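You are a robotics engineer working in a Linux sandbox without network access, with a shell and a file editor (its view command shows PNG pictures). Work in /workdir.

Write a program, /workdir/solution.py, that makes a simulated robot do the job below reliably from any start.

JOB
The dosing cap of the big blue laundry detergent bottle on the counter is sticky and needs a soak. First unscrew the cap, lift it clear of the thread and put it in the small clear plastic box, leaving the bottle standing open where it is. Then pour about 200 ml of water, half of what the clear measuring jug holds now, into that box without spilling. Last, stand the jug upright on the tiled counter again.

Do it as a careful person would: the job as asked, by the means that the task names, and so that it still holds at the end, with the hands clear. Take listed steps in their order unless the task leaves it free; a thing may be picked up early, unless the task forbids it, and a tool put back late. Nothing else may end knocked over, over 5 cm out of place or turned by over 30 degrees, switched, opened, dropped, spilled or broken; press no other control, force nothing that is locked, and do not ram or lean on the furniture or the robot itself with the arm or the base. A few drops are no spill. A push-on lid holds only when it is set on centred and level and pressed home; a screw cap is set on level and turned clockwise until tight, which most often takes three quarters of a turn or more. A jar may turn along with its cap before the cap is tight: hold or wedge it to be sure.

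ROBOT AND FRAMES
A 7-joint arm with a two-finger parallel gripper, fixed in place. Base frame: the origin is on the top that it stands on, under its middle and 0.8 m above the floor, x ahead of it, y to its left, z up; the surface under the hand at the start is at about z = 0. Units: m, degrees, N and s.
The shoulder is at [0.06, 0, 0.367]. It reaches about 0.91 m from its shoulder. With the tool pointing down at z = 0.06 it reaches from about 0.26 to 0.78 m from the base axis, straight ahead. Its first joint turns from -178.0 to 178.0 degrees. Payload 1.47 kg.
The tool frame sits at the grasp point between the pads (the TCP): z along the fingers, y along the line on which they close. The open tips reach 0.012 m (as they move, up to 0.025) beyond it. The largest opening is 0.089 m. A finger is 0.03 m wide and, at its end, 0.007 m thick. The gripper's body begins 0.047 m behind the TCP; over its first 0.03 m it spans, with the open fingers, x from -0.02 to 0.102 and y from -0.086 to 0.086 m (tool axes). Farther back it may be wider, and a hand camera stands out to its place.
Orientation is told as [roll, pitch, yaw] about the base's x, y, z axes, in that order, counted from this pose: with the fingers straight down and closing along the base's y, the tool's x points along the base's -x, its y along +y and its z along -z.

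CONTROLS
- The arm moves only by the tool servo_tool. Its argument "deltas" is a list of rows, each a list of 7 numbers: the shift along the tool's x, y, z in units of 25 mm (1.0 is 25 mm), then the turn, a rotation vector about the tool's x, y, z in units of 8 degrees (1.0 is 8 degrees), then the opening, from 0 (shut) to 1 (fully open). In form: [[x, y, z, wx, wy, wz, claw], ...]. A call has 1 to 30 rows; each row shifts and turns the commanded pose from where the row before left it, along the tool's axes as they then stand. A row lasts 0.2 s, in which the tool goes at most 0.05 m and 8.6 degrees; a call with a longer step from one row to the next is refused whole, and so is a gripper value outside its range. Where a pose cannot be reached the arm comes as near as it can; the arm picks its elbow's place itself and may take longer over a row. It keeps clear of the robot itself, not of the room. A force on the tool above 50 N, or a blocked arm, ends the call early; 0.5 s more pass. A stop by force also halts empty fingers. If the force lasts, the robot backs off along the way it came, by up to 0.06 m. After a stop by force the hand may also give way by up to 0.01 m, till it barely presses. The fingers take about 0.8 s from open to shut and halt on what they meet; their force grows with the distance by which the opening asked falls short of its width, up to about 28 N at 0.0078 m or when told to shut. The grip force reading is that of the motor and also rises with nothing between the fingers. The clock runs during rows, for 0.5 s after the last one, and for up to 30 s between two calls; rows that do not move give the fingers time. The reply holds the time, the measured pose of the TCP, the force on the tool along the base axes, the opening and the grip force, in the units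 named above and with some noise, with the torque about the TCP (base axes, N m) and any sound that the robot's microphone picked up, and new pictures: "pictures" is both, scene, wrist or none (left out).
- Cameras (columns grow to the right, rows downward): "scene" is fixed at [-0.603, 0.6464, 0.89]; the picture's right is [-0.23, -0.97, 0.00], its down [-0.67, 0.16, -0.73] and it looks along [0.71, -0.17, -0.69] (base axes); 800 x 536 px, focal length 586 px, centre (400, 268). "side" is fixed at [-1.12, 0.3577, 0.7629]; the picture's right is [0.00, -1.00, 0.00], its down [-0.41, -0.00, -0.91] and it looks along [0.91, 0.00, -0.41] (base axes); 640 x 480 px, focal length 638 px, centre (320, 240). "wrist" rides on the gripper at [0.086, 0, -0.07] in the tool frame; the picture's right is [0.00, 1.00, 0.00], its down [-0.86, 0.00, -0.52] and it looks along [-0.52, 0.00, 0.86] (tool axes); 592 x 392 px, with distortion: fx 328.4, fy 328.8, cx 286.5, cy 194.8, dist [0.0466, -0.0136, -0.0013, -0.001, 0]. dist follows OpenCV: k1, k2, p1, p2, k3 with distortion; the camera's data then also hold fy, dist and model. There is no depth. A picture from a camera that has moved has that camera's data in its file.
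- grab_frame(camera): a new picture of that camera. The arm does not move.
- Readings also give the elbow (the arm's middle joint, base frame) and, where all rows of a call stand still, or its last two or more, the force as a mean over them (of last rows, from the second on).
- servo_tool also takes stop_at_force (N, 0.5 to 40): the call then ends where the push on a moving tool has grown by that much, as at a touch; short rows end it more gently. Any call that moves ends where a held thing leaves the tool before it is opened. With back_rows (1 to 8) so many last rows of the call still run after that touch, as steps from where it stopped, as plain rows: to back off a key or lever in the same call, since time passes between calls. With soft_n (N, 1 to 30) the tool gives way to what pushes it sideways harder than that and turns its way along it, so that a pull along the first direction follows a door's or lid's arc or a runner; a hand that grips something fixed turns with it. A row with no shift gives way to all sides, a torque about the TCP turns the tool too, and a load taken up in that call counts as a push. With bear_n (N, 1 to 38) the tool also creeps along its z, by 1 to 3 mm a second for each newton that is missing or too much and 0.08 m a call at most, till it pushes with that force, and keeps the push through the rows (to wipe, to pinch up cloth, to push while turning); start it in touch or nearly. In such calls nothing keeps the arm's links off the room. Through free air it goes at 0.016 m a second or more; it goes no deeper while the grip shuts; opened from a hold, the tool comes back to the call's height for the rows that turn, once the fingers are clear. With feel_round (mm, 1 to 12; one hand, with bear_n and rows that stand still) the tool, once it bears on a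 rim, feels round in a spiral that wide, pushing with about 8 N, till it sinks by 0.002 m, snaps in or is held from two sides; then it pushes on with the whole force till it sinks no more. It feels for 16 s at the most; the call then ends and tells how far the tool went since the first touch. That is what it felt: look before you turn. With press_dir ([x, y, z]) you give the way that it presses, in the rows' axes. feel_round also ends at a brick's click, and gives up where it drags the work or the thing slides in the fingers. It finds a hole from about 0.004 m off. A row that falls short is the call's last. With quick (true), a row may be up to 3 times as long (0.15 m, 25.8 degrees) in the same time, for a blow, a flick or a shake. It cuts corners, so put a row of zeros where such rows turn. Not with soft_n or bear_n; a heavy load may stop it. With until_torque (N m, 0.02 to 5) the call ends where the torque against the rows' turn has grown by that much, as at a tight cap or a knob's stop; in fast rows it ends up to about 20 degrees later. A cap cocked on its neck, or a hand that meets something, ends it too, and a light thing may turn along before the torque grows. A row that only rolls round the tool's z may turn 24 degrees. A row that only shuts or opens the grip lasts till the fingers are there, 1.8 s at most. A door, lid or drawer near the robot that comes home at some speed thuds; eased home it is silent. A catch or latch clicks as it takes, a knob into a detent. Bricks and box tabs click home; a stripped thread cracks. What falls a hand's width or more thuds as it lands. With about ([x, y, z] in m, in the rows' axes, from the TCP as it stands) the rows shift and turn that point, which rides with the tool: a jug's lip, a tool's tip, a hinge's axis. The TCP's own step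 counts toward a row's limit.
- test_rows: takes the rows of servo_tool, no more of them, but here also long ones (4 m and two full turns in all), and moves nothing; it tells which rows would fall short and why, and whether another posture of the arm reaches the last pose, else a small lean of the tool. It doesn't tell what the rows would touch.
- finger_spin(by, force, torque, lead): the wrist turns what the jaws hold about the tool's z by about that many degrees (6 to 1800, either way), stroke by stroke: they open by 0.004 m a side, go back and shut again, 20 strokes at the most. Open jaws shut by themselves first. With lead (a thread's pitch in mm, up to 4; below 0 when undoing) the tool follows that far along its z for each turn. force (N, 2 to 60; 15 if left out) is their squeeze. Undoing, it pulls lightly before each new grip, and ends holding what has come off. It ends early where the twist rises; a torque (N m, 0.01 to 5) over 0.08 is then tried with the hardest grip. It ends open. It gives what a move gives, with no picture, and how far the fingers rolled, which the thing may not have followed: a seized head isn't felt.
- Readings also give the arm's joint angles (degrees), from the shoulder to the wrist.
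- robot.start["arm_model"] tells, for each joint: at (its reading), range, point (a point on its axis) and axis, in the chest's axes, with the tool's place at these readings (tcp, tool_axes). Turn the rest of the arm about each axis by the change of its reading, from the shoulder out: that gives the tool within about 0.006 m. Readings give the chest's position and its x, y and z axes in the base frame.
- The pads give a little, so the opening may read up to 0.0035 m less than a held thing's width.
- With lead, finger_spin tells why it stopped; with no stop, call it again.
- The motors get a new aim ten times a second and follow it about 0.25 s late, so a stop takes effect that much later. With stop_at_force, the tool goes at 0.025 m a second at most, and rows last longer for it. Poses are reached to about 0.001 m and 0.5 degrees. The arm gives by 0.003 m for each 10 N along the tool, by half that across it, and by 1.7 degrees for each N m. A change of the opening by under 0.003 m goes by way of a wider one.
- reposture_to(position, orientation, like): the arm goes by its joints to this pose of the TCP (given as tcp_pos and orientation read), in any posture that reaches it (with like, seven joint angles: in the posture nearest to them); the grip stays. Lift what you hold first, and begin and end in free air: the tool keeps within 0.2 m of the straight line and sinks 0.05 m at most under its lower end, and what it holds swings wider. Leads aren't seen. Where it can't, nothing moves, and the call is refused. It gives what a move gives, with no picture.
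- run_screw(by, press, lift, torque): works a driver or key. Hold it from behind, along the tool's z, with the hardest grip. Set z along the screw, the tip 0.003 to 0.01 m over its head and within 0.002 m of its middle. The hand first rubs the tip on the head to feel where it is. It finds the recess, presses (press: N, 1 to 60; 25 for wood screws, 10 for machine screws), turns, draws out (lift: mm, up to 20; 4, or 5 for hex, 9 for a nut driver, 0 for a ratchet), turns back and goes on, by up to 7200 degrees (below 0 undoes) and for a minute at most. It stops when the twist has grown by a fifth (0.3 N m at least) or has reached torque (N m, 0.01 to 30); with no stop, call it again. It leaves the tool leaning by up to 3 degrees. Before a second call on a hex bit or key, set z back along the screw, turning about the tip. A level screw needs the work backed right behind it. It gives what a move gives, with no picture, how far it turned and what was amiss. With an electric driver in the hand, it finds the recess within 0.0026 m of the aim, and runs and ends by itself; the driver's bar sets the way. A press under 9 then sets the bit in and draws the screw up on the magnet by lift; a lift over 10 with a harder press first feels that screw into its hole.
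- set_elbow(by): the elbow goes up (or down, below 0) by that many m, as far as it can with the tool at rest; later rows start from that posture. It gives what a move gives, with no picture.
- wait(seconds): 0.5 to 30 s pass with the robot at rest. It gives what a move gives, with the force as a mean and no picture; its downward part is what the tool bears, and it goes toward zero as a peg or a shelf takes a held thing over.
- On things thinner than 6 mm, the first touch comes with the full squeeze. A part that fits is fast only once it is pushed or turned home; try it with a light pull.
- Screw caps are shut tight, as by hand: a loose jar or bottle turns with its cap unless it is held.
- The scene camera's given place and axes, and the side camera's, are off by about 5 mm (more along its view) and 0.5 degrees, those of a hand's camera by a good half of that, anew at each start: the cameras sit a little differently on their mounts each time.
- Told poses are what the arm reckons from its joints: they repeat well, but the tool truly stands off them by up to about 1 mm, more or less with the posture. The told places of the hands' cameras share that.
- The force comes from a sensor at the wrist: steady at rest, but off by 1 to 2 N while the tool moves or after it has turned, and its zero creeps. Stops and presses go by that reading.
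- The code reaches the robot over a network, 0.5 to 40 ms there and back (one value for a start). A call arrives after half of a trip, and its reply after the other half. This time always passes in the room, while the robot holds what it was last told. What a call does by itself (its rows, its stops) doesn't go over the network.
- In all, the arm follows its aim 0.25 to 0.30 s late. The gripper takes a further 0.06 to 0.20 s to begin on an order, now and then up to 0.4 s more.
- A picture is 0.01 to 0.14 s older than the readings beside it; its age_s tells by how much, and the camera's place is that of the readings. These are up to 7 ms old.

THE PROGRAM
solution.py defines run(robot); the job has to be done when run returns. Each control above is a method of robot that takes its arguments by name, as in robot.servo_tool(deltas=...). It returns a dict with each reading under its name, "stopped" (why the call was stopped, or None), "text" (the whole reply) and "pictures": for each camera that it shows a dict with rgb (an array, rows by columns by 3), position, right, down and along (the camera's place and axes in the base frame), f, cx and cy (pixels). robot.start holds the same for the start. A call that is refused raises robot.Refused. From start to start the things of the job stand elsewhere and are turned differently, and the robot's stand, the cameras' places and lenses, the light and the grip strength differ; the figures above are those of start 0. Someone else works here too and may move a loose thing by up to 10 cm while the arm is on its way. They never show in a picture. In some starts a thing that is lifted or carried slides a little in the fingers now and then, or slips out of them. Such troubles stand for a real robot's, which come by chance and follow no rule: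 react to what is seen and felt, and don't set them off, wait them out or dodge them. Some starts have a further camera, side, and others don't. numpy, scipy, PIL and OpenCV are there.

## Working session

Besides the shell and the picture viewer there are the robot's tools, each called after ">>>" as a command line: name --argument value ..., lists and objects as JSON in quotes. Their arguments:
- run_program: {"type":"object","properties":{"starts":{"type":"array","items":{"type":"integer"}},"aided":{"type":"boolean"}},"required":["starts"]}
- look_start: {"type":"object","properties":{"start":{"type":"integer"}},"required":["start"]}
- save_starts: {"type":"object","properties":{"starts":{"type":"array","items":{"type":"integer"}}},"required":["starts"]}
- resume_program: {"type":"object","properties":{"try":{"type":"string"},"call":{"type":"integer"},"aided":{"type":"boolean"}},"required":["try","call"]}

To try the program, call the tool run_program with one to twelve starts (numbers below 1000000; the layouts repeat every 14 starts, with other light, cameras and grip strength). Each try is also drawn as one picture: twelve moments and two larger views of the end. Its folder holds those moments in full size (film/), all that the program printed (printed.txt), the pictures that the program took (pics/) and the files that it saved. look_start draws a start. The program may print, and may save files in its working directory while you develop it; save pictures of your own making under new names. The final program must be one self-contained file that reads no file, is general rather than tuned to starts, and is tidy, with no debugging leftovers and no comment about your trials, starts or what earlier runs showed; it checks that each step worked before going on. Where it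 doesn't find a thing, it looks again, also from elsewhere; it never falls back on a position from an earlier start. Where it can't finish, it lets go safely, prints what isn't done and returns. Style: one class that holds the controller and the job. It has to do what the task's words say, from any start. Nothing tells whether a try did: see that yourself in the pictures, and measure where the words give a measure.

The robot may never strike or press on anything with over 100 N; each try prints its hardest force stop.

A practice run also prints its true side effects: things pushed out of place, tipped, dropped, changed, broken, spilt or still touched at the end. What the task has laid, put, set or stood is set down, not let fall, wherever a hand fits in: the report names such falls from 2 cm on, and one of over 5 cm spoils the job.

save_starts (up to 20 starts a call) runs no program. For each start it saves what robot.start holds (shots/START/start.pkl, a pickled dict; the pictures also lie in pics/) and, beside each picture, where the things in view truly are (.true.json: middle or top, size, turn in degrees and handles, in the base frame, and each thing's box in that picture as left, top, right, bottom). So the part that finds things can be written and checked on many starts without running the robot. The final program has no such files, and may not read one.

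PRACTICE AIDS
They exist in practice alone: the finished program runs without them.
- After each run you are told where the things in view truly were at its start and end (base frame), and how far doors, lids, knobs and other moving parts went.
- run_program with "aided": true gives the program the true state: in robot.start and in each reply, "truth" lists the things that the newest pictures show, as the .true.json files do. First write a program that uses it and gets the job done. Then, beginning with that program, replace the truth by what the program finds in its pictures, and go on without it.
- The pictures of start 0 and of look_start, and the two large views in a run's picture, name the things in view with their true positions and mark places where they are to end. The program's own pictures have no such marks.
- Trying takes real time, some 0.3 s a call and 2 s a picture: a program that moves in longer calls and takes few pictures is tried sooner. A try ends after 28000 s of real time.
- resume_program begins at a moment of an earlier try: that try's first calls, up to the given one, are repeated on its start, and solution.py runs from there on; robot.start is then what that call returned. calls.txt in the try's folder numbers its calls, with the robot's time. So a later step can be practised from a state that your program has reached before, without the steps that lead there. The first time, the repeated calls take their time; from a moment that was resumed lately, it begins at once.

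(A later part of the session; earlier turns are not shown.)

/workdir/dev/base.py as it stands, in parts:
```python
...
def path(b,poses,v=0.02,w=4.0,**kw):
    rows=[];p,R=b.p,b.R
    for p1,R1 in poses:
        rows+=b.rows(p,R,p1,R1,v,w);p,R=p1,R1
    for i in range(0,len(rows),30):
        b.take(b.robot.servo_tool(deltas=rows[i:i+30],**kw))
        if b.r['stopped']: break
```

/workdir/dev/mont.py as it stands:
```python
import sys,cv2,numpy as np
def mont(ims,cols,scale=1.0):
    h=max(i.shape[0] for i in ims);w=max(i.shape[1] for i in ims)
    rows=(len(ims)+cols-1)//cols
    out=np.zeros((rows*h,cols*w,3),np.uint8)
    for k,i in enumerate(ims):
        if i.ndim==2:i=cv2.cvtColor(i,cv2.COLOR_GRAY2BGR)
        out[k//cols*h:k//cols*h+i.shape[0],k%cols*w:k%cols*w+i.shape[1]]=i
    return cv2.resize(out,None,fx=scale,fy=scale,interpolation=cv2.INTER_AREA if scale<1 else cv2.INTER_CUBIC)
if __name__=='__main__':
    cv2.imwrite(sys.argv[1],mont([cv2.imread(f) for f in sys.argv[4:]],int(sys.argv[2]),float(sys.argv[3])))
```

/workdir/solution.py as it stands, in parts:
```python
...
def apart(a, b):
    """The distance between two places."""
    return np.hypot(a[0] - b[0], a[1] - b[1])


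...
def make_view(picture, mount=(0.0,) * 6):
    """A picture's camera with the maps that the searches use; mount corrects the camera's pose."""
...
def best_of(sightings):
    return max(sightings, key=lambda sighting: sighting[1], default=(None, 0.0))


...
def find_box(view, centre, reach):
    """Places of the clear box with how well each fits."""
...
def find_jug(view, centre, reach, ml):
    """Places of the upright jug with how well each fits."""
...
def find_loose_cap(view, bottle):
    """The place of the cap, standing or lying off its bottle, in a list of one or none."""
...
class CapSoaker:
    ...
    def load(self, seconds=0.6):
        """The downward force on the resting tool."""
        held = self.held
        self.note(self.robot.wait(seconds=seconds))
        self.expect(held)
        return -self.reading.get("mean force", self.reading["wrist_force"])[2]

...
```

```bash
cd /workdir; ls runs/036_start405/pics | tr '\n' ' '; echo; for s in 400 401 402 403 404 405 406 407 408 409 410 411; do echo $s $(wc -l < runs/036_start$s/calls.txt) waits $(grep -c wait runs/036_start$s/calls.txt); done; echo; awk '{printf "%s:%s ", $1,$4}' runs/036_start402/calls.txt; echo; echo; awk '{printf "%s:%s ", $1,$4}' runs/036_start404/calls.txt; echo; ls; ls src; cat src/z_log.py; cat build.sh
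```

```text
000_scene.json 000_scene.png 000_side.json 000_side.png 000_wrist.json 000_wrist.png 001_scene.json 001_scene.png 002_side.json 002_side.png 003_scene.json 003_scene.png 004_side.json 004_side.png 005_scene.json 005_scene.png 006_side.json 006_side.png 011_wrist.json 011_wrist.png 015_wrist.json 015_wrist.png 017_wrist.json 017_wrist.png 020_wrist.json 020_wrist.png 022_wrist.json 022_wrist.png 026_wrist.json 026_wrist.png 036_wrist.json 036_wrist.png 052_wrist.json 052_wrist.png 061_wrist.json 061_wrist.png 066_wrist.json 066_wrist.png 070_wrist.json 070_wrist.png 073_wrist.json 073_wrist.png 074_scene.json 074_scene.png 078_wrist.json 078_wrist.png 090_wrist.json 090_wrist.png 091_wrist.json 091_wrist.png 092_scene.json 092_scene.png 093_side.json 093_side.png 097_wrist.json 097_wrist.png 105_wrist.json 105_wrist.png 107_wrist.json 107_wrist.png 113_wrist.json 113_wrist.png 114_scene.json 114_scene.png 120_wrist.json 120_wrist.png 130_wrist.json 130_wrist.png 131_wrist.json 131_wrist.png 133_scene.json 133_scene.png 134_side.json 134_side.png 137_wrist.json 137_wrist.png 145_wrist.json 145_wrist.png 148_wrist.json 148_wrist.png 152_wrist.json 152_wrist.png 153_scene.json 153_scene.png 158_wrist.json 158_wrist.png 169_wrist.json 169_wrist.png 170_wrist.json 170_wrist.png 171_scene.json 171_scene.png 172_side.json 172_side.png 174_wrist.json 174_wrist.png 181_wrist.json 181_wrist.png 184_wrist.json 184_wrist.png 187_wrist.json 187_wrist.png 191_wrist.json 191_wrist.png 199_wrist.json 199_wrist.png 201_wrist.json 201_wrist.png 
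400 101 waits 5
401 101 waits 5
402 146 waits 5
403 117 waits 5
404 138 waits 7
405 171 waits 9
406 106 waits 5
407 103 waits 5
408 125 waits 5
409 102 waits 5
410 100 waits 5
411 127 waits 5

1:grab_frame 2:grab_frame 3:grab_frame 4:grab_frame 5:grab_frame 6:grab_frame 7:servo_tool 8:servo_tool 9:reposture_to 10:reposture_to 11:servo_tool 12:grab_frame 13:reposture_to 14:servo_tool 15:grab_frame 16:reposture_to 17:servo_tool 18:grab_frame 19:grab_frame 20:grab_frame 21:servo_tool 22:grab_frame 23:grab_frame 24:grab_frame 25:reposture_to 26:reposture_to 27:servo_tool 28:grab_frame 29:grab_frame 30:grab_frame 31:servo_tool 32:grab_frame 33:grab_frame 34:grab_frame 35:reposture_to 36:reposture_to 37:servo_tool 38:grab_frame 39:grab_frame 40:grab_frame 41:servo_tool 42:grab_frame 43:grab_frame 44:grab_frame 45:reposture_to 46:reposture_to 47:servo_tool 48:grab_frame 49:reposture_to 50:reposture_to 51:servo_tool 52:grab_frame 53:servo_tool 54:grab_frame 55:servo_tool 56:servo_tool 57:grab_frame 58:servo_tool 59:servo_tool 60:servo_tool 61:servo_tool 62:servo_tool 63:servo_tool 64:servo_tool 65:servo_tool 66:grab_frame 67:servo_tool 68:servo_tool 69:servo_tool 70:servo_tool 71:servo_tool 72:servo_tool 73:servo_tool 74:servo_tool 75:servo_tool 76:servo_tool 77:servo_tool 78:servo_tool 79:reposture_to 80:servo_tool 81:grab_frame 82:servo_tool 83:servo_tool 84:servo_tool 85:servo_tool 86:servo_tool 87:servo_tool 88:grab_frame 89:servo_tool 90:reposture_to 91:servo_tool 92:grab_frame 93:servo_tool 94:reposture_to 95:reposture_to 96:servo_tool 97:grab_frame 98:servo_tool 99:grab_frame 100:grab_frame 101:servo_tool 102:servo_tool 103:grab_frame 104:servo_tool 105:servo_tool 106:wait 107:servo_tool 108:servo_tool 109:wait 110:servo_tool 111:servo_tool 112:servo_tool 113:servo_tool 114:servo_tool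 115:grab_frame 116:grab_frame 117:servo_tool 118:grab_frame 119:servo_tool 120:wait 121:servo_tool 122:servo_tool 123:wait 124:grab_frame 125:servo_tool 126:wait 127:grab_frame 128:servo_tool 129:grab_frame 130:servo_tool 131:servo_tool 132:servo_tool 133:servo_tool 134:servo_tool 135:servo_tool 136:grab_frame 137:servo_tool 138:servo_tool 139:servo_tool 140:servo_tool 141:servo_tool 142:servo_tool 143:grab_frame 144:servo_tool 145:grab_frame 146:servo_tool 

1:grab_frame 2:grab_frame 3:grab_frame 4:grab_frame 5:grab_frame 6:grab_frame 7:servo_tool 8:reposture_to 9:servo_tool 10:grab_frame 11:reposture_to 12:servo_tool 13:grab_frame 14:grab_frame 15:grab_frame 16:servo_tool 17:grab_frame 18:servo_tool 19:grab_frame 20:servo_tool 21:grab_frame 22:servo_tool 23:servo_tool 24:grab_frame 25:servo_tool 26:servo_tool 27:servo_tool 28:servo_tool 29:servo_tool 30:servo_tool 31:servo_tool 32:servo_tool 33:grab_frame 34:servo_tool 35:servo_tool 36:servo_tool 37:servo_tool 38:servo_tool 39:servo_tool 40:servo_tool 41:servo_tool 42:reposture_to 43:reposture_to 44:servo_tool 45:grab_frame 46:servo_tool 47:servo_tool 48:servo_tool 49:servo_tool 50:servo_tool 51:servo_tool 52:grab_frame 53:servo_tool 54:reposture_to 55:servo_tool 56:servo_tool 57:grab_frame 58:servo_tool 59:servo_tool 60:grab_frame 61:servo_tool 62:grab_frame 63:grab_frame 64:servo_tool 65:servo_tool 66:grab_frame 67:servo_tool 68:servo_tool 69:wait 70:servo_tool 71:servo_tool 72:wait 73:servo_tool 74:servo_tool 75:grab_frame 76:grab_frame 77:grab_frame 78:grab_frame 79:servo_tool 80:servo_tool 81:grab_frame 82:servo_tool 83:servo_tool 84:servo_tool 85:servo_tool 86:servo_tool 87:servo_tool 88:grab_frame 89:servo_tool 90:grab_frame 91:servo_tool 92:reposture_to 93:servo_tool 94:grab_frame 95:grab_frame 96:servo_tool 97:reposture_to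 98:servo_tool 99:grab_frame 100:servo_tool 101:servo_tool 102:wait 103:servo_tool 104:servo_tool 105:wait 106:servo_tool 107:servo_tool 108:grab_frame 109:grab_frame 110:grab_frame 111:grab_frame 112:servo_tool 113:grab_frame 114:servo_tool 115:wait 116:servo_tool 117:servo_tool 118:wait 119:grab_frame 120:servo_tool 121:wait 122:grab_frame 123:servo_tool 124:grab_frame 125:servo_tool 126:servo_tool 127:servo_tool 128:grab_frame 129:servo_tool 130:servo_tool 131:servo_tool 132:servo_tool 133:servo_tool 134:servo_tool 135:grab_frame 136:servo_tool 137:grab_frame 138:servo_tool 
build.sh
dev
pics
runs
shots
solution.py
src
start0
a_head.py
b_vision.py
c_class.py
d_look.py
e_job.py
z_fake.py
z_log.py
z_res.py
z_res0.py


import pickle, time
def _fmt(x):
    if isinstance(x, dict): return 'view'
    if isinstance(x, (float, np.floating)): return f'{x:.3f}'
    if isinstance(x, np.ndarray): return 'T' + _fmt(tuple(x[:3, 3])) if x.shape == (4, 4) else _fmt(tuple(x))
    if isinstance(x, (list, tuple)): return '(' + ' '.join(map(_fmt, x if len(x) < 8 and not (len(x) > 1 and getattr(x[1], 'shape', 0) == (4, 4)) else x[-1:])) + ')'
    return str(x)
class Logged(CapSoaker):
    n = 0
    def log(self, *a):
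        r = self.reading
        print(*map(_fmt, a), '|', r['time'], *r['tcp_pos'], 'o', *r['orientation'], 'F', *r['wrist_force'], 'M', *r['moment'], 'op', r['opening'], r['finger_force'], 'q', *[round(x) for x in r['joint angles']], (r['stopped'] or '')[:70], file=self.file, flush=True)
    def look(self, camera='wrist'):
        grab = self.robot.grab_frame; got = {}
        class R:
            def grab_frame(s, camera): got.update(grab(camera=camera)); return got
        robot, self.robot = self.robot, R()
        v = CapSoaker.look(self, camera); self.robot = robot; self.n += 1
        pickle.dump(dict(pic=got['pictures'][camera], tool=self.tool, held=self.held, places=dict(self.places), water=self.water, mount=np.median(self.mounts, 0) if camera == 'wrist' and self.mounts else np.zeros(6), truth=got.get('truth')), open(f'{self.n:02d}_{camera}.pkl', 'wb'))
        self.log('look', self.n, camera)
        return v
    def measure_hold(self):
        real = find_held_jug
        def f(v, tool, hold):
            found, score = real(v, tool, hold)
            self.log('PINCH', score, tuple(found * (1, 1000, 1, 1000, 1, 1)), 'tilt', np.degrees(np.arccos((tool @ np.linalg.inv(pinch_poses(found)))[2, 2])))
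            pickle.dump((pinch_poses(hold), pinch_poses(found)), open(f'{self.n:02d}.pinch', 'wb'))
            return found, score
        globals()['find_held_jug'] = f
        try: return CapSoaker.measure_hold(self)
        finally: globals()['find_held_jug'] = real
def _wrap(name):
    def f(self, *a, **k):
        r = getattr(CapSoaker, name)(self, *a, **k); self.log(name, *a, *k.items(), '->', r); return r
    setattr(Logged, name, f)
for _n in 'sightings still_there follow grip load reposture twist plan_stroke plan_pour bottle_turn read_jug box_in_place cap_in_box locate'.split(): _wrap(_n)
def run(robot):
    a = Logged(robot); a.file = open('log.txt', 'w')
    fw = find_water
    def w(*x): r = fw(*x); a.log('WATER', r); return r
    globals()['find_water'] = w
    a.run()
cat src/a_head.py src/b_vision.py src/c_class.py src/d_look.py src/e_job.py $1 > solution.py
```

```bash
cd /workdir; ls runs/036_start402/pics/*.png | xargs -n1 basename | tr '\n' ' '; echo; ls runs/036_start404/pics/*.png | xargs -n1 basename | tr '\n' ' '; echo; cat runs/036_start405/pics/091_wrist.json; cat runs/036_start405/pics/092_scene.json; ls dev
python3 - <<'E'
import cv2,numpy as np
def m(fs,out,cols=3):
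    ims=[]
    for f in fs:
        im=cv2.resize(cv2.imread(f),(592,392)); cv2.putText(im,f.split('/')[1][4:]+' '+f.split('/')[-1],(5,20),0,0.6,(0,0,255),2); ims.append(im)
    while len(ims)%cols: ims.append(0*ims[0])
    cv2.imwrite(out,np.vstack([np.hstack(ims[i:i+cols]) for i in range(0,len(ims),cols)]))
p='runs/036_start405/pics/'
m([p+x+'.png' for x in '091_wrist 092_scene 093_side 131_wrist 133_scene 134_side 170_wrist 171_scene 172_side'.split()],'dev/m405.png')
E
```

```text
000_scene.png 000_side.png 000_wrist.png 001_scene.png 002_side.png 003_scene.png 004_side.png 005_scene.png 006_side.png 013_wrist.png 017_wrist.png 021_wrist.png 022_scene.png 023_side.png 025_wrist.png 026_scene.png 027_side.png 032_wrist.png 033_scene.png 034_side.png 037_wrist.png 038_scene.png 039_side.png 044_wrist.png 045_scene.png 046_side.png 049_wrist.png 050_scene.png 051_side.png 056_wrist.png 061_wrist.png 064_wrist.png 067_wrist.png 079_wrist.png 098_wrist.png 107_wrist.png 111_wrist.png 117_wrist.png 120_wrist.png 121_scene.png 124_wrist.png 139_wrist.png 140_wrist.png 143_wrist.png 150_wrist.png 154_wrist.png 156_wrist.png 165_wrist.png 172_wrist.png 175_wrist.png 
000_scene.png 000_side.png 000_wrist.png 001_scene.png 002_side.png 003_scene.png 004_side.png 005_scene.png 006_side.png 011_wrist.png 015_wrist.png 016_scene.png 017_side.png 019_wrist.png 022_wrist.png 024_wrist.png 028_wrist.png 039_wrist.png 056_wrist.png 066_wrist.png 072_wrist.png 075_wrist.png 078_wrist.png 079_scene.png 083_wrist.png 094_wrist.png 095_wrist.png 096_scene.png 097_side.png 100_wrist.png 109_wrist.png 111_wrist.png 116_wrist.png 117_scene.png 121_wrist.png 132_wrist.png 133_wrist.png 134_scene.png 135_side.png 137_wrist.png 144_wrist.png 148_wrist.png 150_wrist.png 155_wrist.png 163_wrist.png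 165_wrist.png 
{"position": [0.4882, 0.2225, 0.3022], "right": [0.1489, -0.9865, -0.0677], "down": [-0.842, -0.1625, 0.5145], "along": [-0.5186, -0.0196, -0.8548], "f": 328.4, "cx": 286.5, "cy": 194.8, "fy": 328.8, "dist": [0.0466, -0.0136, -0.0013, -0.001, 0], "model": "radial", "age_s": 0.046}{"position": [0.8113, -0.3103, 1.1746], "right": [0.7345, 0.6786, 0.0], "down": [0.5785, -0.6261, -0.5228], "along": [-0.3548, 0.384, -0.8525], "f": 736.3, "cx": 400.0, "cy": 268.0, "age_s": 0.055}base.py
bturn.py
data.py
e2.py
e3.py
e4.py
e5.py
e6.py
e7.py
e_job_aided_old.py
ed.py
h2.py
h3.py
h4.py
held_data.py
l2.py
lg.py
map_stroke.py
mc_plan.py
mont.py
mounts.pkl
op_stats.py
pf2.py
pf3.py
pf4.py
pf5.py
pk.py
plan_test.py
pourfit.py
pours.pkl
summ.py
t_bias.py
t_carve.py
t_coarse.py
t_elbow.py
t_elbow2.py
t_fine.py
t_fp.py
t_heat.py
t_held.py
t_mount.py
t_new.py
t_post.py
t_rim.py
t_water.py
t_water0.py
t_water1.py
t_water2.py
v3.py
v_pinch.py
v_w.py
vis.py
vol.py
z_aided_old.py
```

View /workdir/dev/m405.png

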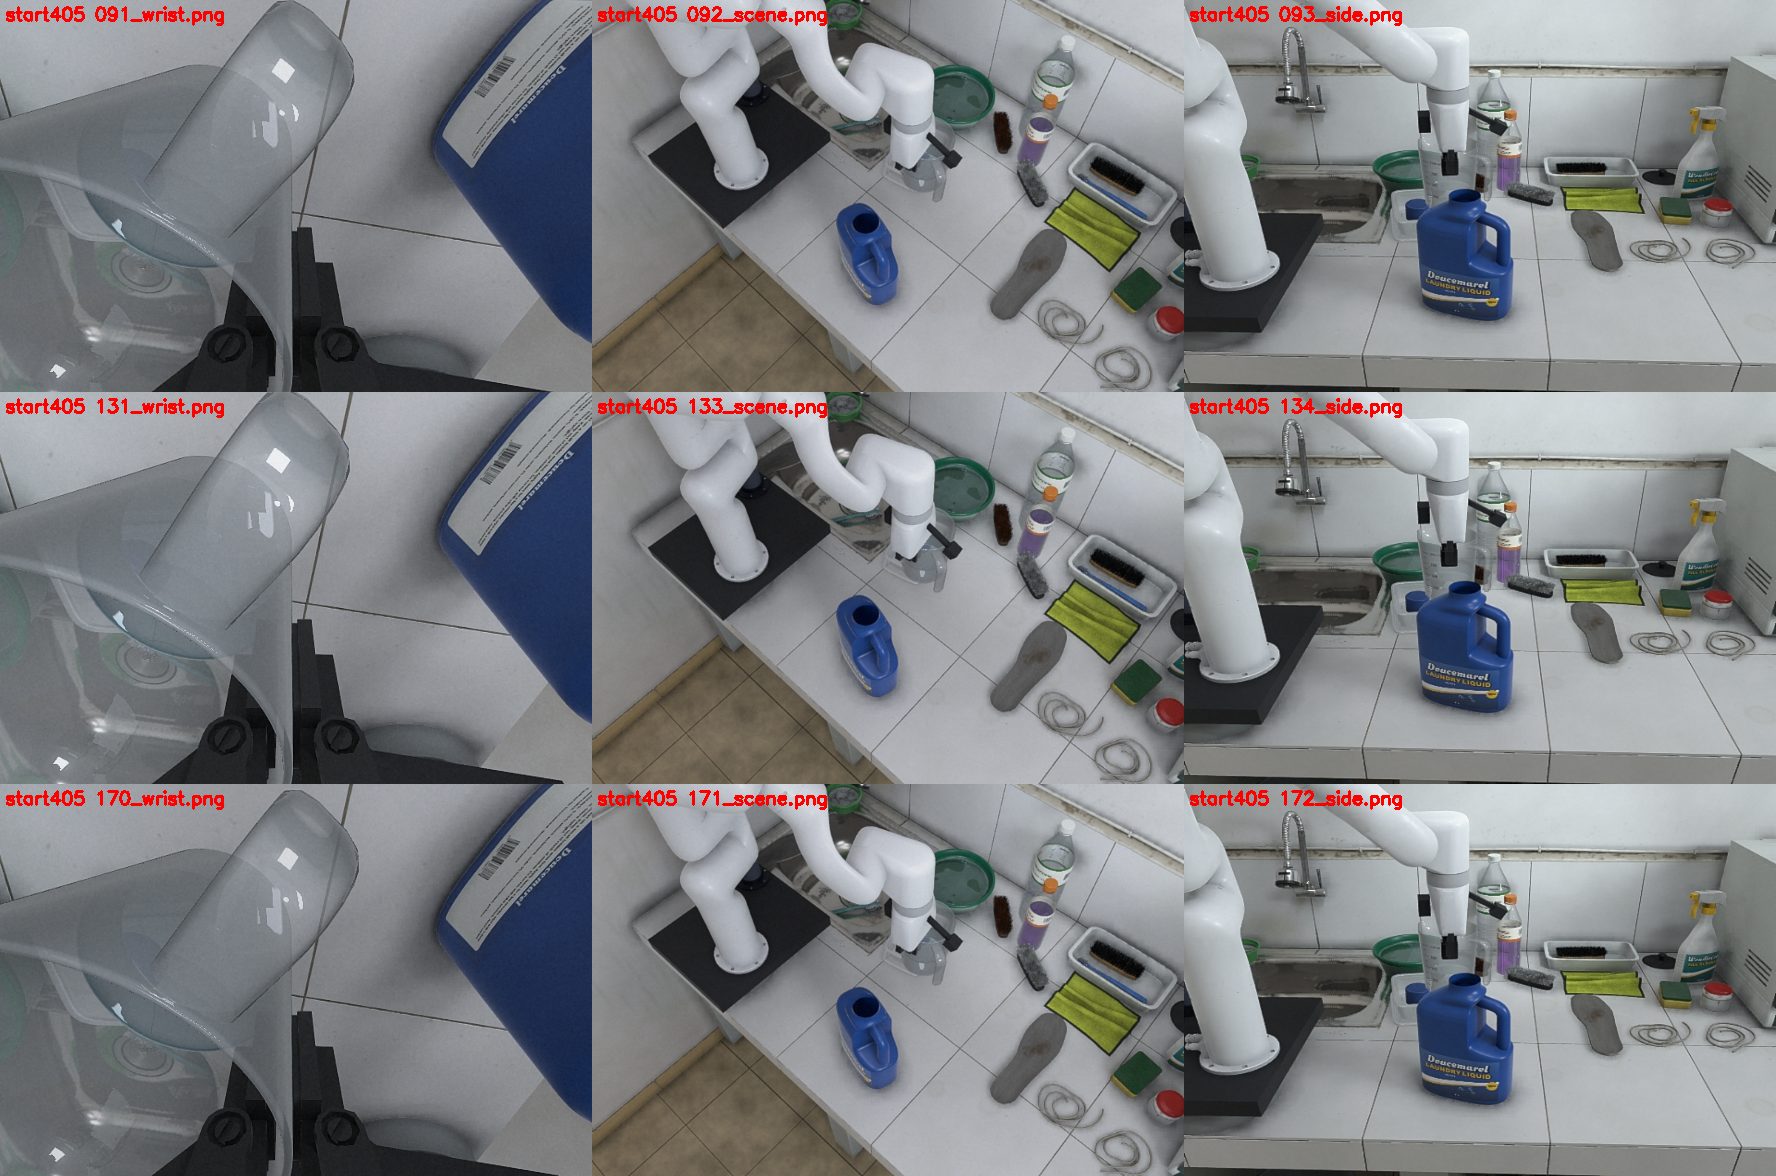

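```bash
cd /workdir; cat > dev/mm.py <<'E'
import cv2,numpy as np
def m(fs,out,cols=3):
    ims=[]
    for f in fs:
        im=cv2.resize(cv2.imread(f),(592,392)); cv2.putText(im,f.split('/')[1][4:]+' '+f.split('/')[-1],(5,20),0,0.6,(0,0,255),2); ims.append(im)
    while len(ims)%cols: ims.append(0*ims[0])
    cv2.imwrite(out,np.vstack([np.hstack(ims[i:i+cols]) for i in range(0,len(ims),cols)]))
E
python3 - <<'E'
import sys; sys.path.insert(0,'dev')
from mm import m
p='runs/036_start404/pics/'
m([p+x+'.png' for x in '095_wrist 096_scene 097_side 133_wrist 134_scene 137_wrist'.split()],'dev/m404.png')
p='runs/036_start402/pics/'
m([p+x+'.png' for x in '005_scene 006_side 021_wrist 025_wrist 032_wrist 037_wrist 044_wrist 049_wrist 056_wrist'.split()],'dev/m402.png')
E
cat dev/base.py; cat dev/data.py | head -60
```

```text
import numpy as np, cv2, pickle, os, time
from scipy.spatial.transform import Rotation as Rot
DOWN = np.diag([-1.0, 1.0, -1.0])
def rz(d): return Rot.from_euler('z', d, degrees=True).as_matrix()
def ry(d): return Rot.from_euler('y', d, degrees=True).as_matrix()
def rx(d): return Rot.from_euler('x', d, degrees=True).as_matrix()
def wrap(a): return (a+180)%360-180
class B:
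    def __init__(s, robot):
        s.robot=robot; s.r=robot.start; s.T={}; s.claw=1.0 if s.r['opening']>0.08 else 0.0; s.take(s.r); s.n=0
    def take(s, r):
        if 'tcp_pos' in r:
            s.r=r; s.p=np.array(r['tcp_pos']); s.R=Rot.from_euler('xyz', r['orientation'], degrees=True).as_matrix()@DOWN
        for t in r.get('truth',[]) if not isinstance(r.get('truth'),dict) else r['truth']['things']:
            s.T[t['name']]=t
        return r
    def show(s, tag='',q=False):
        r=s.r
        print(tag, r['time'],*r['tcp_pos'],'o',*r['orientation'],'F',*r['wrist_force'],'M',*r['moment'],'op',r['opening'],r['finger_force'],*(['q']+[round(x) for x in r['joint angles']] if q else []),r['stopped'] or '')
    def rows(s, p0,R0,p,R,v=0.04,w=8.0,claw=None):
        claw=s.claw if claw is None else claw
        rv=Rot.from_matrix(R0.T@R).as_rotvec()
        n=max(1,int(np.ceil(max(np.linalg.norm(p-p0)/v,np.degrees(np.linalg.norm(rv))/w))))
        out=[];Rc=R0
        for i in range(n):
            out.append([*map(float,Rc.T@(p-p0)/n/0.025),*map(float,np.degrees(rv)/n/8),float(claw)])
            Rc=Rc@Rot.from_rotvec(rv/n).as_matrix()
        return out
    def move(s,p=None,R=None,v=0.04,w=8.0,**kw):
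        p=s.p if p is None else np.array(p,float); R=s.R if R is None else R
        rows=s.rows(s.p,s.R,p,R,v,w)
        for i in range(0,len(rows),30):
            s.take(s.robot.servo_tool(deltas=rows[i:i+30],**kw))
            if s.r['stopped']: break
        return s.r
    def grip(s,c,n=1):
        s.claw=c
        return s.take(s.robot.servo_tool(deltas=[[0,0,0,0,0,0,c]]*n))
    def snap(s,cam='wrist',name=None):
        r=s.robot.grab_frame(camera=cam); s.take(r)
        if name:
            pickle.dump(dict(pic=r['pictures'][cam],T=s.T,p=s.p,R=s.R,opening=s.r['opening']),open(name+'.pkl','wb'))
        return r
class Kin:
    def __init__(s,start):
        m=start['arm_model']; C=np.array(start['chest position'])
        s.at=np.array(m['at']); s.rng=np.array(m['range']); s.pt=np.array(m['point'])+C; a=np.array(m['axis']); s.ax=a/np.linalg.norm(a,axis=1)[:,None]
        s.tcp=np.array(m['tcp'])+C; s.R0=np.array(m['tool_axes']).T
        s.K=np.array([np.cross(np.eye(3),a) for a in s.ax]); s.K2=s.K@s.K
    def fk(s,q):
        th=np.radians(np.asarray(q)-s.at); R=np.eye(3); t=np.zeros(3); P=[];A=[]
        for i in range(7):
            P.append(R@s.pt[i]+t); A.append(R@s.ax[i])
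            R=R@(np.eye(3)+np.sin(th[i])*s.K[i]+(1-np.cos(th[i]))*s.K2[i]); t=P[-1]-R@s.pt[i]
        return R@s.tcp+t,R@s.R0,np.array(P),np.array(A)
    def ik(s,p,R,q,it=60):
        q=np.array(q,float)
        for _ in range(it):
            pp,RR,P,A=s.fk(q); e=np.r_[p-pp,0.3*Rot.from_matrix(R@RR.T).as_rotvec()]
            if np.linalg.norm(e)<1e-4: break
            J=np.vstack([np.cross(A,pp-P).T,0.3*A.T]); d=J.T@np.linalg.solve(J@J.T+1e-4*np.eye(6),e)
            d*=min(1,0.3/np.abs(d).max()); q=np.clip(q+np.degrees(d),s.rng[:,0],s.rng[:,1])
        return q,np.linalg.norm(e)
    def natural(s,p,R):
        az=np.degrees(np.arctan2(p[1],p[0]-0.06)); y=np.degrees(np.arctan2(-R[0,1],R[1,1]))
        return s.ik(p,R,[az,0,0,100,0,80,wrap(az+180-y)])
def euler(R): return [float(x) for x in Rot.from_matrix(R@DOWN).as_euler('xyz',degrees=True)]
def repost(b,p,R):
    k=Kin(b.robot.start) if 'arm_model' in b.robot.start else None
    q,e=k.natural(np.array(p),R)
    b.take(b.robot.reposture_to(position=[float(x) for x in p],orientation=euler(R),like=[float(x) for x in q])); print('wanted',q.round(),e); b.show(q=True)
def path(b,poses,v=0.02,w=4.0,**kw):
    rows=[];p,R=b.p,b.R
    for p1,R1 in poses:
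        rows+=b.rows(p,R,p1,R1,v,w);p,R=p1,R1
    for i in range(0,len(rows),30):
        b.take(b.robot.servo_tool(deltas=rows[i:i+30],**kw))
        if b.r['stopped']: break
import sys,json,pickle,os,glob
sys.path.insert(0,'/workdir/src'); sys.path.insert(0,'/workdir/dev')
import numpy as np, cv2
from mont import mont
from scipy.spatial.transform import Rotation
NAMES=(('bottle', 'laundry detergent'), ('box', 'clear plastic box'), ('jug', 'measuring jug'))
def places(T):
    out={}
    for n,k in NAMES:
        if k in T:
            p=np.array([*T[k]['centre'][:2],T[k]['yaw']])
            if n=='jug': p[:2]-=0.0147*np.array([np.cos(np.radians(p[2])),np.sin(np.radians(p[2]))])
            out[n]=p
    return out
def shot(s):
    r=pickle.load(open(f'/workdir/shots/{s}/start.pkl','rb')); T={}
    for c in r['pictures']:
        for t in json.load(open(f'/workdir/shots/{s}/pics/000_{c}.true.json'))['things']: T[t['name']]=t
    P=np.eye(4);P[:3,3]=r['tcp_pos'];P[:3,:3]=Rotation.from_euler('xyz',r['orientation'],degrees=True).as_matrix();r['tool']=P@np.diag([-1.,1,-1,1])
    r['P']=places(T); r['T']=T
    return r
SHOTS=sorted(map(int,os.listdir('/workdir/shots')))
def load(f): return pickle.load(open(f,'rb'))
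```

View /workdir/dev/m404.png

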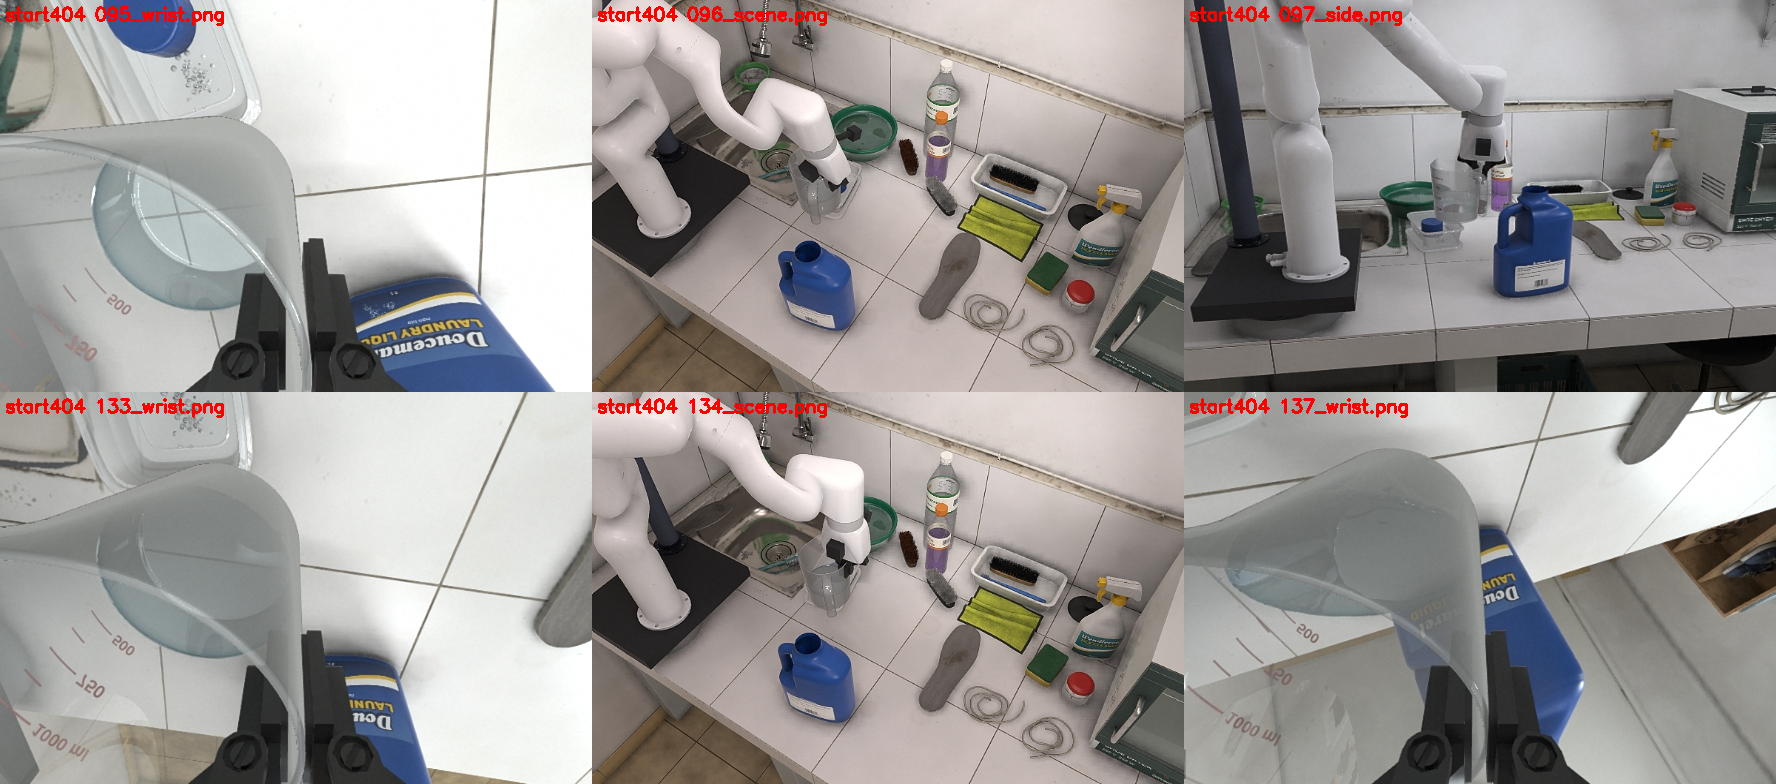

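View /workdir/dev/m402.png

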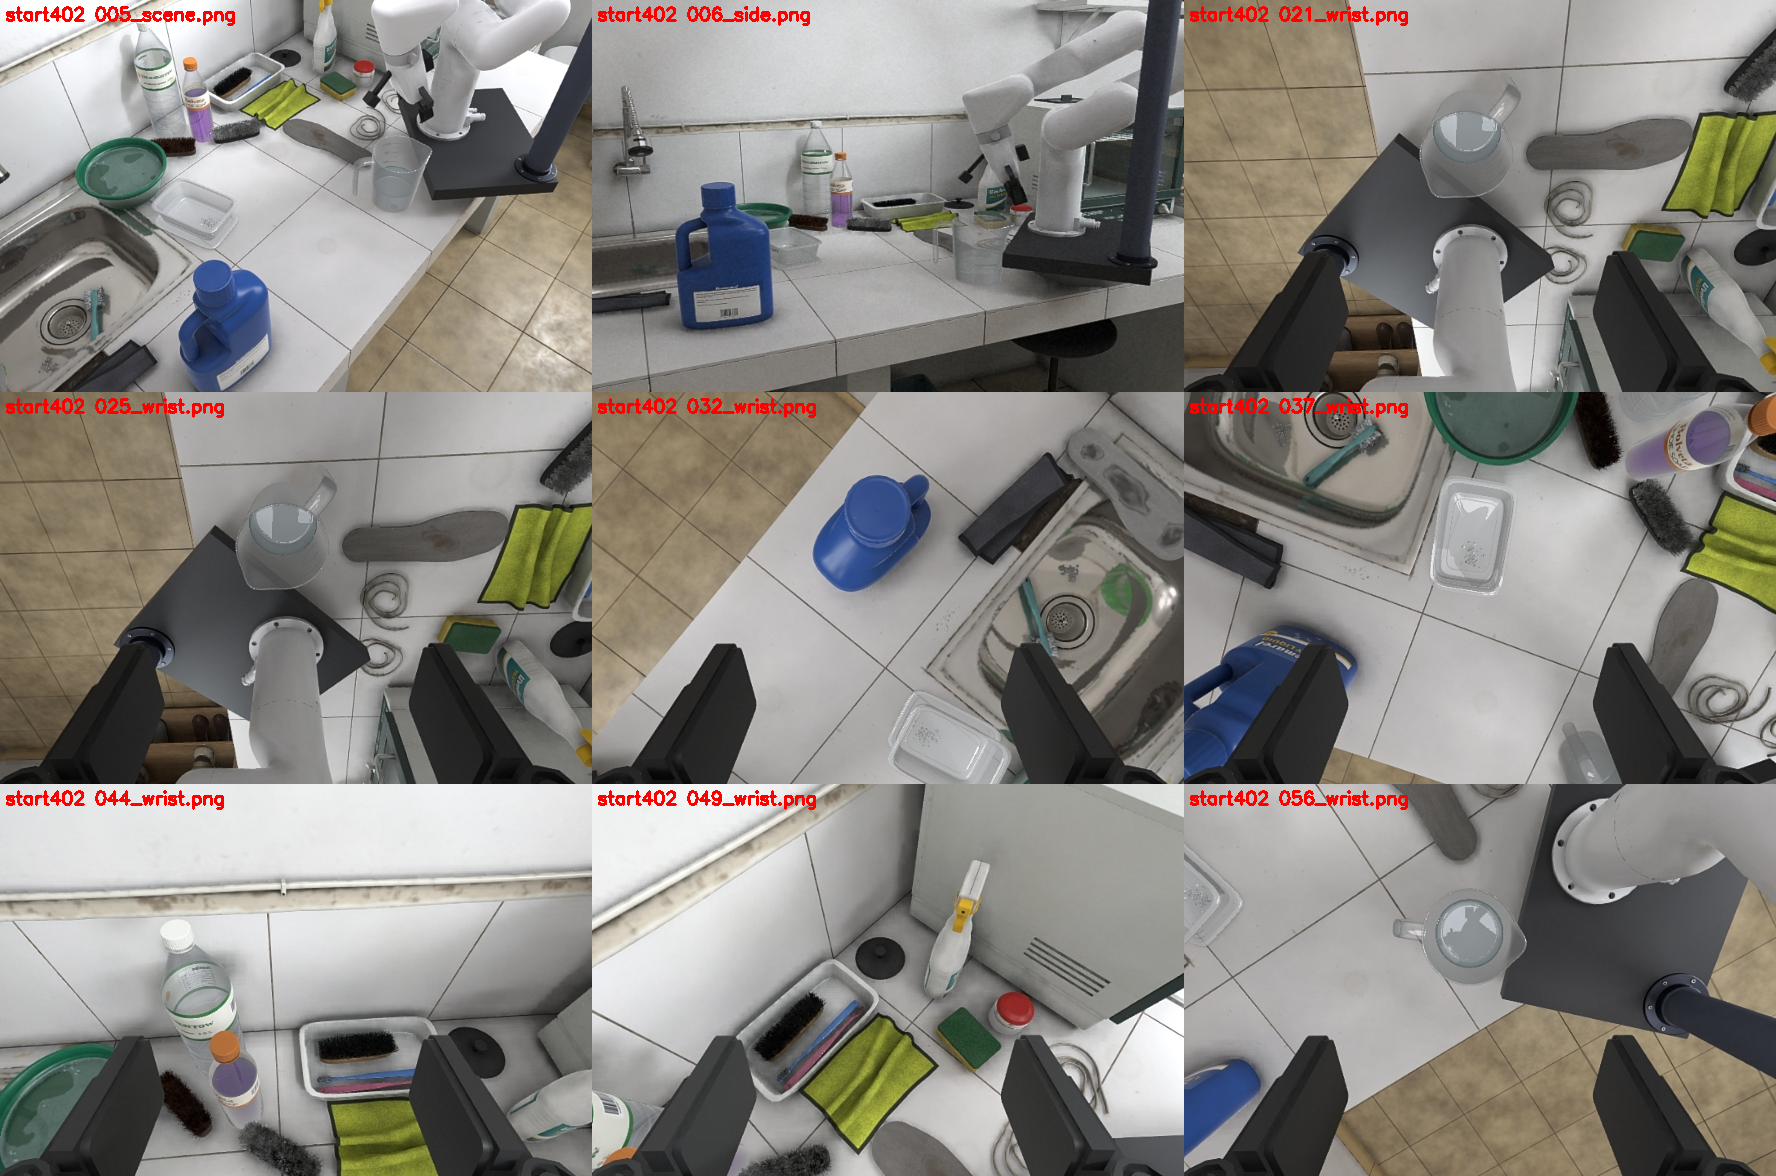

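```bash
cd /workdir; cat > dev/t_near.py <<'E'
import sys,json,cv2,numpy as np
sys.path.insert(0,'/workdir')
from solution import *
def V(run,n):
    p=json.load(open(f'runs/{run}/pics/{n}.json')); p['rgb']=cv2.imread(f'runs/{run}/pics/{n}.png')[...,::-1]; return make_view(p)
def show(s): return ' '.join(f'({p[0]:.3f},{p[1]:.3f},{p[2]:.0f}):{c:.2f}' for p,c in sorted(s,key=lambda x:-x[1]))
if __name__=='__main__':
    r='036_start402'
    for n in '005_scene 006_side 022_scene 023_side 033_scene 034_side'.split(): print(n,show(find_jug(V(r,n),(0,0),0.95,400)))
    c=best_of(find_jug(V(r,'056_wrist'),(0,0),0.95,400))[0]
    for n in '021_wrist 025_wrist 032_wrist 037_wrist 044_wrist 049_wrist 056_wrist'.split(): print(n,show(find_jug(V(r,n),c,0.35,400)))
    for r,ref,ns in (('036_start404','072_wrist','079_scene 095_wrist 096_scene 097_side 133_wrist 134_scene 135_side'),('036_start405','066_wrist','074_scene 091_wrist 092_scene 093_side 131_wrist 133_scene 134_side 170_wrist 171_scene 172_side')):
        ref={'036_start404':'066_wrist','036_start405':'061_wrist'}[r]
        c,s=best_of(find_box(V(r,ref),(0,0),0.95)); print(r,c,s)
        for n in ns.split(): print(n,show(find_box(V(r,n),c,0.12)))
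E
python3 dev/t_near.py; echo; grep -h "^box_in_place" runs/0[23]*/log.txt | awk '{print $3}' | sort | uniq -c; grep -l "^box_in_place -> False" runs/0*/log.txt
```

```text
005_scene (0.203,0.133,4):0.26 (0.822,-0.419,50):0.21 (0.793,-0.289,-142):0.16 (0.777,-0.273,-81):0.15
006_side (0.208,0.140,14):0.20 (0.417,-0.472,-4):0.18 (0.502,0.598,-7):0.12 (0.438,0.697,-3):0.09
022_scene (0.203,0.132,4):0.26 (0.821,-0.418,50):0.21 (0.795,-0.285,-144):0.16 (0.777,-0.272,-81):0.15
023_side (0.208,0.139,16):0.20 (0.417,-0.473,39):0.19 (0.500,0.602,-87):0.13 (0.366,0.626,-38):0.11
033_scene (0.202,0.132,6):0.25 (0.422,-0.485,35):0.19 (0.322,-0.120,79):0.13 (0.897,0.425,-166):0.11
034_side (0.207,0.139,14):0.20 (0.416,-0.469,-32):0.18 (0.499,0.601,-86):0.12 (0.151,0.262,-28):0.10
021_wrist (0.202,0.140,7):0.21 (0.213,-0.114,87):0.13 (0.185,0.119,-164):0.12 (0.225,0.145,58):0.11
025_wrist (0.202,0.140,4):0.20 (0.213,-0.114,87):0.13 (0.246,0.148,-150):0.11 (0.225,0.145,60):0.11
032_wrist (0.556,0.488,152):0.09 (0.534,0.490,140):0.08 (0.427,0.386,-174):0.06 (0.386,0.198,78):0.05
037_wrist (0.220,-0.114,52):0.13 (0.249,-0.087,57):0.12 (0.356,-0.068,-178):0.12 (0.204,0.137,6):0.09
044_wrist (0.542,-0.096,-36):0.06 (0.553,-0.022,173):0.04 (0.547,-0.063,-52):0.02 (0.524,-0.029,-26):0.02
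049_wrist (0.339,-0.158,-135):0.09 (0.298,-0.159,-114):0.08 (0.421,-0.101,-46):0.07 (0.321,-0.188,-144):0.07
056_wrist (0.202,0.138,7):0.48 (0.241,-0.011,-174):0.14 (0.056,0.001,-10):0.14 (0.207,0.116,-44):0.12
036_start404 [ 0.31375  0.34075 11.7    ] 0.46515119773592856
079_scene (0.205,0.381,55):0.18 (0.321,0.310,13):0.17 (0.247,0.353,55):0.16 (0.269,0.336,63):0.14
095_wrist (0.315,0.348,11):0.22 (0.321,0.321,12):0.20 (0.297,0.326,88):0.18 (0.334,0.348,178):0.12
096_scene (0.325,0.255,-1):0.17 (0.353,0.222,90):0.16 (0.217,0.221,91):0.16 (0.284,0.306,54):0.14
097_side (0.405,0.261,170):0.25 (0.313,0.363,13):0.24 (0.426,0.371,168):0.19 (0.430,0.387,167):0.19
133_wrist (0.317,0.344,12):0.18 (0.344,0.230,93):0.14 (0.299,0.316,104):0.12 (0.330,0.253,175):0.12
134_scene (0.211,0.221,91):0.20 (0.396,0.222,91):0.17 (0.337,0.311,15):0.17 (0.347,0.220,94):0.15
135_side (0.313,0.362,11):0.26 (0.404,0.258,170):0.24 (0.411,0.295,170):0.23 (0.414,0.315,169):0.22
036_start405 [ 0.314    0.34825 12.6    ] 0.4299509617414457
074_scene (0.304,0.347,13):0.26 (0.292,0.398,14):0.22 (0.299,0.369,13):0.20 (0.322,0.389,100):0.18
091_wrist (0.353,0.260,54):0.17 (0.353,0.281,59):0.16 (0.391,0.233,62):0.15 (0.380,0.265,57):0.14
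092_scene (0.347,0.230,91):0.21 (0.380,0.225,91):0.17 (0.294,0.225,91):0.16 (0.323,0.230,92):0.15
093_side (0.269,0.470,11):0.22 (0.284,0.359,4):0.19 (0.280,0.412,7):0.18 (0.277,0.429,8):0.16
131_wrist (0.349,0.291,59):0.24 (0.373,0.277,58):0.19 (0.350,0.272,59):0.19 (0.392,0.246,58):0.16
133_scene (0.342,0.231,91):0.21 (0.206,0.224,91):0.19 (0.300,0.230,91):0.17 (0.379,0.231,91):0.15
134_side (0.270,0.469,12):0.21 (0.283,0.361,4):0.18 (0.280,0.411,7):0.17 (0.276,0.431,9):0.16
170_wrist (0.350,0.256,56):0.19 (0.196,0.248,100):0.17 (0.388,0.236,57):0.16 (0.350,0.276,57):0.14
171_scene (0.341,0.231,91):0.20 (0.206,0.224,90):0.19 (0.318,0.253,1):0.19 (0.307,0.230,90):0.17
172_side (0.270,0.471,12):0.21 (0.288,0.359,13):0.19 (0.279,0.410,8):0.17 (0.276,0.432,8):0.16

      4 False
     75 True
runs/023_start11/log.txt
runs/023_start12/log.txt
runs/023_start5/log.txt
runs/023_start6/log.txt
```

```bash
cd /workdir; nproc; ls -d runs/0[23]*/ | sed 's/_start.*//' | uniq -c; cat > dev/t_capchk.py <<'E'
import sys,glob,pickle,numpy as np
sys.path.insert(0,'/workdir')
from solution import *
from multiprocessing import Pool
def one(d):
    out=[]
    try: L=open(d+'log.txt').read().split('\n')
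    except: return out
    last={}
    for l in L:
        w=l.split()
        if l.startswith('look '): last[w[2]]=int(w[1])
        if l.startswith('box_in_place'):
            for c,n in last.items():
                k=pickle.load(open(f'{d}{n:02d}_{c}.pkl','rb'))
                if 'cap' not in k['places']: continue
                v=make_view(k['pic'],k['mount'])
                p,s=best_of(find_loose_cap(v,k['places']['bottle']))
                b,bs=best_of(find_box(v,k['places']['box'],0.11))
                out.append((d,n,c,k['held'],None if p is None else round(1000*apart(p,k['places']['cap'])),round(s,2),round(1000*apart(b,k['places']['box'])),round(bs,2)))
    return out
if __name__=='__main__':
    ds=[d for d in sorted(glob.glob('runs/0[23]*/')) if int(d[5:8])>=24]
    with Pool(4) as P: R=sum(P.map(one,ds),[])
    for c in ('wrist','scene','side'):
        print(c)
        for r in R:
            if r[2]==c: print('  ',r[0][5:-1],int(r[0].split('start')[1][:-1])%14,r[1],r[3],'cap',r[4],r[5],'box',r[6],r[7])
E
OMP_NUM_THREADS=1 python3 dev/t_capchk.py
```

```text
2
      5 runs/020
      6 runs/021
     12 runs/022
      8 runs/023
      8 runs/024
      6 runs/025
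      1 runs/026
      1 runs/027
     12 runs/028
      1 runs/029
      1 runs/030
      1 runs/031
      1 runs/032
     12 runs/033
      4 runs/034
      1 runs/035
     12 runs/036
wrist
   024_start1 1 23 jug cap 1 0.96 box 0 0.41
   024_start11 11 42 jug cap 16 0.35 box 3 0.35
   024_start13 13 23 jug cap None 0.0 box 105 0.2
   024_start4 4 23 jug cap 9 0.9 box 2 0.26
   024_start9 9 23 jug cap 2 0.94 box 2 0.24
   025_start10 10 41 jug cap 4 0.98 box 4 0.27
   025_start2 2 24 jug cap 2 0.95 box 1 0.32
   025_start2 2 32 jug cap 9 0.96 box 2 0.33
   025_start2 2 39 jug cap 8 0.96 box 1 0.31
   025_start5 5 26 jug cap 2 0.99 box 2 0.22
   025_start8 8 21 jug cap 3 0.96 box 3 0.3
   026_start2 2 8 jug cap 3 0.96 box 2 0.31
   027_start2 2 8 jug cap 2 0.96 box 2 0.31
   028_start300 6 22 jug cap 5 0.99 box 3 0.39
   028_start301 7 22 jug cap 4 0.98 box 2 0.25
   028_start302 8 24 jug cap 5 0.96 box 3 0.34
   028_start303 9 24 jug cap 3 0.96 box 2 0.34
   028_start304 10 22 jug cap 5 0.97 box 4 0.28
   028_start305 11 24 jug cap 2 0.98 box 2 0.4
   028_start306 12 24 jug cap 4 0.98 box 2 0.2
   028_start307 13 22 jug cap None 0.0 box 95 0.21
   028_start308 0 22 jug cap 2 0.96 box 1 0.35
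   028_start309 1 22 jug cap 2 0.96 box 2 0.41
   028_start310 2 22 jug cap 5 0.96 box 1 0.32
   028_start311 3 25 jug cap 4 0.96 box 4 0.39
   032_start309 1 33 jug cap 2 0.96 box 2 0.41
   033_start312 4 22 jug cap 4 0.87 box 3 0.25
   033_start312 4 34 jug cap 5 0.84 box 4 0.24
   033_start313 5 22 jug cap 3 0.99 box 1 0.22
   033_start314 6 53 jug cap 2 0.99 box 2 0.36
   033_start315 7 22 jug cap 3 0.98 box 1 0.33
   033_start316 8 22 jug cap 6 0.98 box 1 0.4
   033_start316 8 34 jug cap 4 0.94 box 2 0.35
   033_start317 9 22 jug cap 6 0.96 box 4 0.35
   033_start318 10 28 jug cap 3 0.96 box 5 0.28
   033_start319 11 22 jug cap 2 0.97 box 1 0.39
   033_start320 12 24 jug cap None 0.0 box 4 0.17
   033_start321 13 22 jug cap None 0.0 box 91 0.2
   033_start322 0 22 jug cap 4 0.96 box 4 0.37
   033_start323 1 22 jug cap 1 0.96 box 1 0.38
   034_start302 8 24 jug cap 3 0.99 box 4 0.38
   034_start309 1 22 jug cap 2 0.96 box 2 0.4
   034_start314 6 22 jug cap 2 0.99 box 1 0.4
   034_start316 8 22 jug cap 6 0.98 box 3 0.36
   035_start309 1 31 jug cap 1 0.95 box 2 0.36
scene
   024_start1 1 20 None cap 5 0.94 box 6 0.35
   024_start11 11 39 None cap 6 0.93 box 5 0.41
   024_start13 13 24 jug cap 5 0.89 box 6 0.31
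   024_start4 4 20 None cap 9 0.94 box 13 0.44
   024_start9 9 20 None cap 16 0.88 box 118 0.22
   025_start10 10 38 None cap 25 0.76 box 4 0.37
   025_start2 2 21 None cap 7 0.95 box 5 0.41
   025_start2 2 29 None cap 6 0.95 box 4 0.41
   025_start2 2 36 None cap 6 0.96 box 5 0.41
   025_start5 5 27 jug cap None 0.0 box 4 0.27
   025_start8 8 18 None cap 7 0.92 box 7 0.37
   026_start2 2 5 None cap 8 0.94 box 5 0.38
   027_start2 2 5 None cap 8 0.94 box 10 0.4
   028_start300 6 19 None cap 15 0.93 box 12 0.43
   028_start301 7 19 None cap 15 0.93 box 16 0.38
   028_start302 8 21 None cap 33 0.92 box 32 0.2
   028_start303 9 21 None cap 13 0.95 box 10 0.3
   028_start304 10 19 None cap 8 0.92 box 11 0.41
   028_start305 11 21 None cap None 0.0 box 26 0.36
   028_start306 12 25 jug cap 24 0.51 box 9 0.23
   028_start307 13 23 jug cap None 0.0 box 136 0.2
   028_start308 0 19 None cap 3 0.96 box 5 0.45
   028_start309 1 19 None cap 11 0.95 box 17 0.42
   028_start310 2 19 None cap 10 0.96 box 8 0.39
   028_start311 3 22 None cap 25 0.89 box 18 0.29
   032_start309 1 30 None cap 12 0.94 box 16 0.43
   033_start312 4 19 None cap 1 0.92 box 1 0.43
   033_start312 4 31 None cap 3 0.92 box 1 0.43
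   033_start313 5 23 jug cap None 0.0 box 10 0.27
   033_start314 6 50 None cap None 0.0 box 75 0.19
   033_start315 7 19 None cap 7 0.95 box 9 0.42
   033_start316 8 19 None cap 10 0.91 box 10 0.37
   033_start316 8 31 None cap 9 0.9 box 11 0.39
   033_start317 9 19 None cap None 0.0 box 115 0.22
   033_start318 10 25 None cap 7 0.92 box 11 0.42
   033_start319 11 19 None cap 7 0.93 box 11 0.41
   033_start320 12 25 jug cap None 0.0 box 85 0.2
   033_start321 13 23 jug cap 3 0.91 box 4 0.31
   033_start322 0 19 None cap 14 0.94 box 9 0.44
   033_start323 1 19 None cap 7 0.93 box 3 0.39
   034_start302 8 21 None cap 31 0.91 box 32 0.21
   034_start309 1 19 None cap 13 0.95 box 17 0.42
   034_start314 6 19 None cap None 0.0 box 83 0.18
   034_start316 8 19 None cap 10 0.91 box 9 0.38
   035_start309 1 28 None cap 12 0.96 box 17 0.44
side
   024_start13 13 25 jug cap 6 0.83 box 5 0.24
   025_start5 5 28 jug cap 32 0.79 box 38 0.13
   028_start306 12 26 jug cap None 0.0 box 134 0.17
   028_start307 13 24 jug cap None 0.0 box 7 0.22
   033_start313 5 24 jug cap 23 0.76 box 11 0.18
   033_start320 12 26 jug cap 37 0.71 box 2 0.35
   033_start321 13 24 jug cap 43 0.65 box 14 0.23
```

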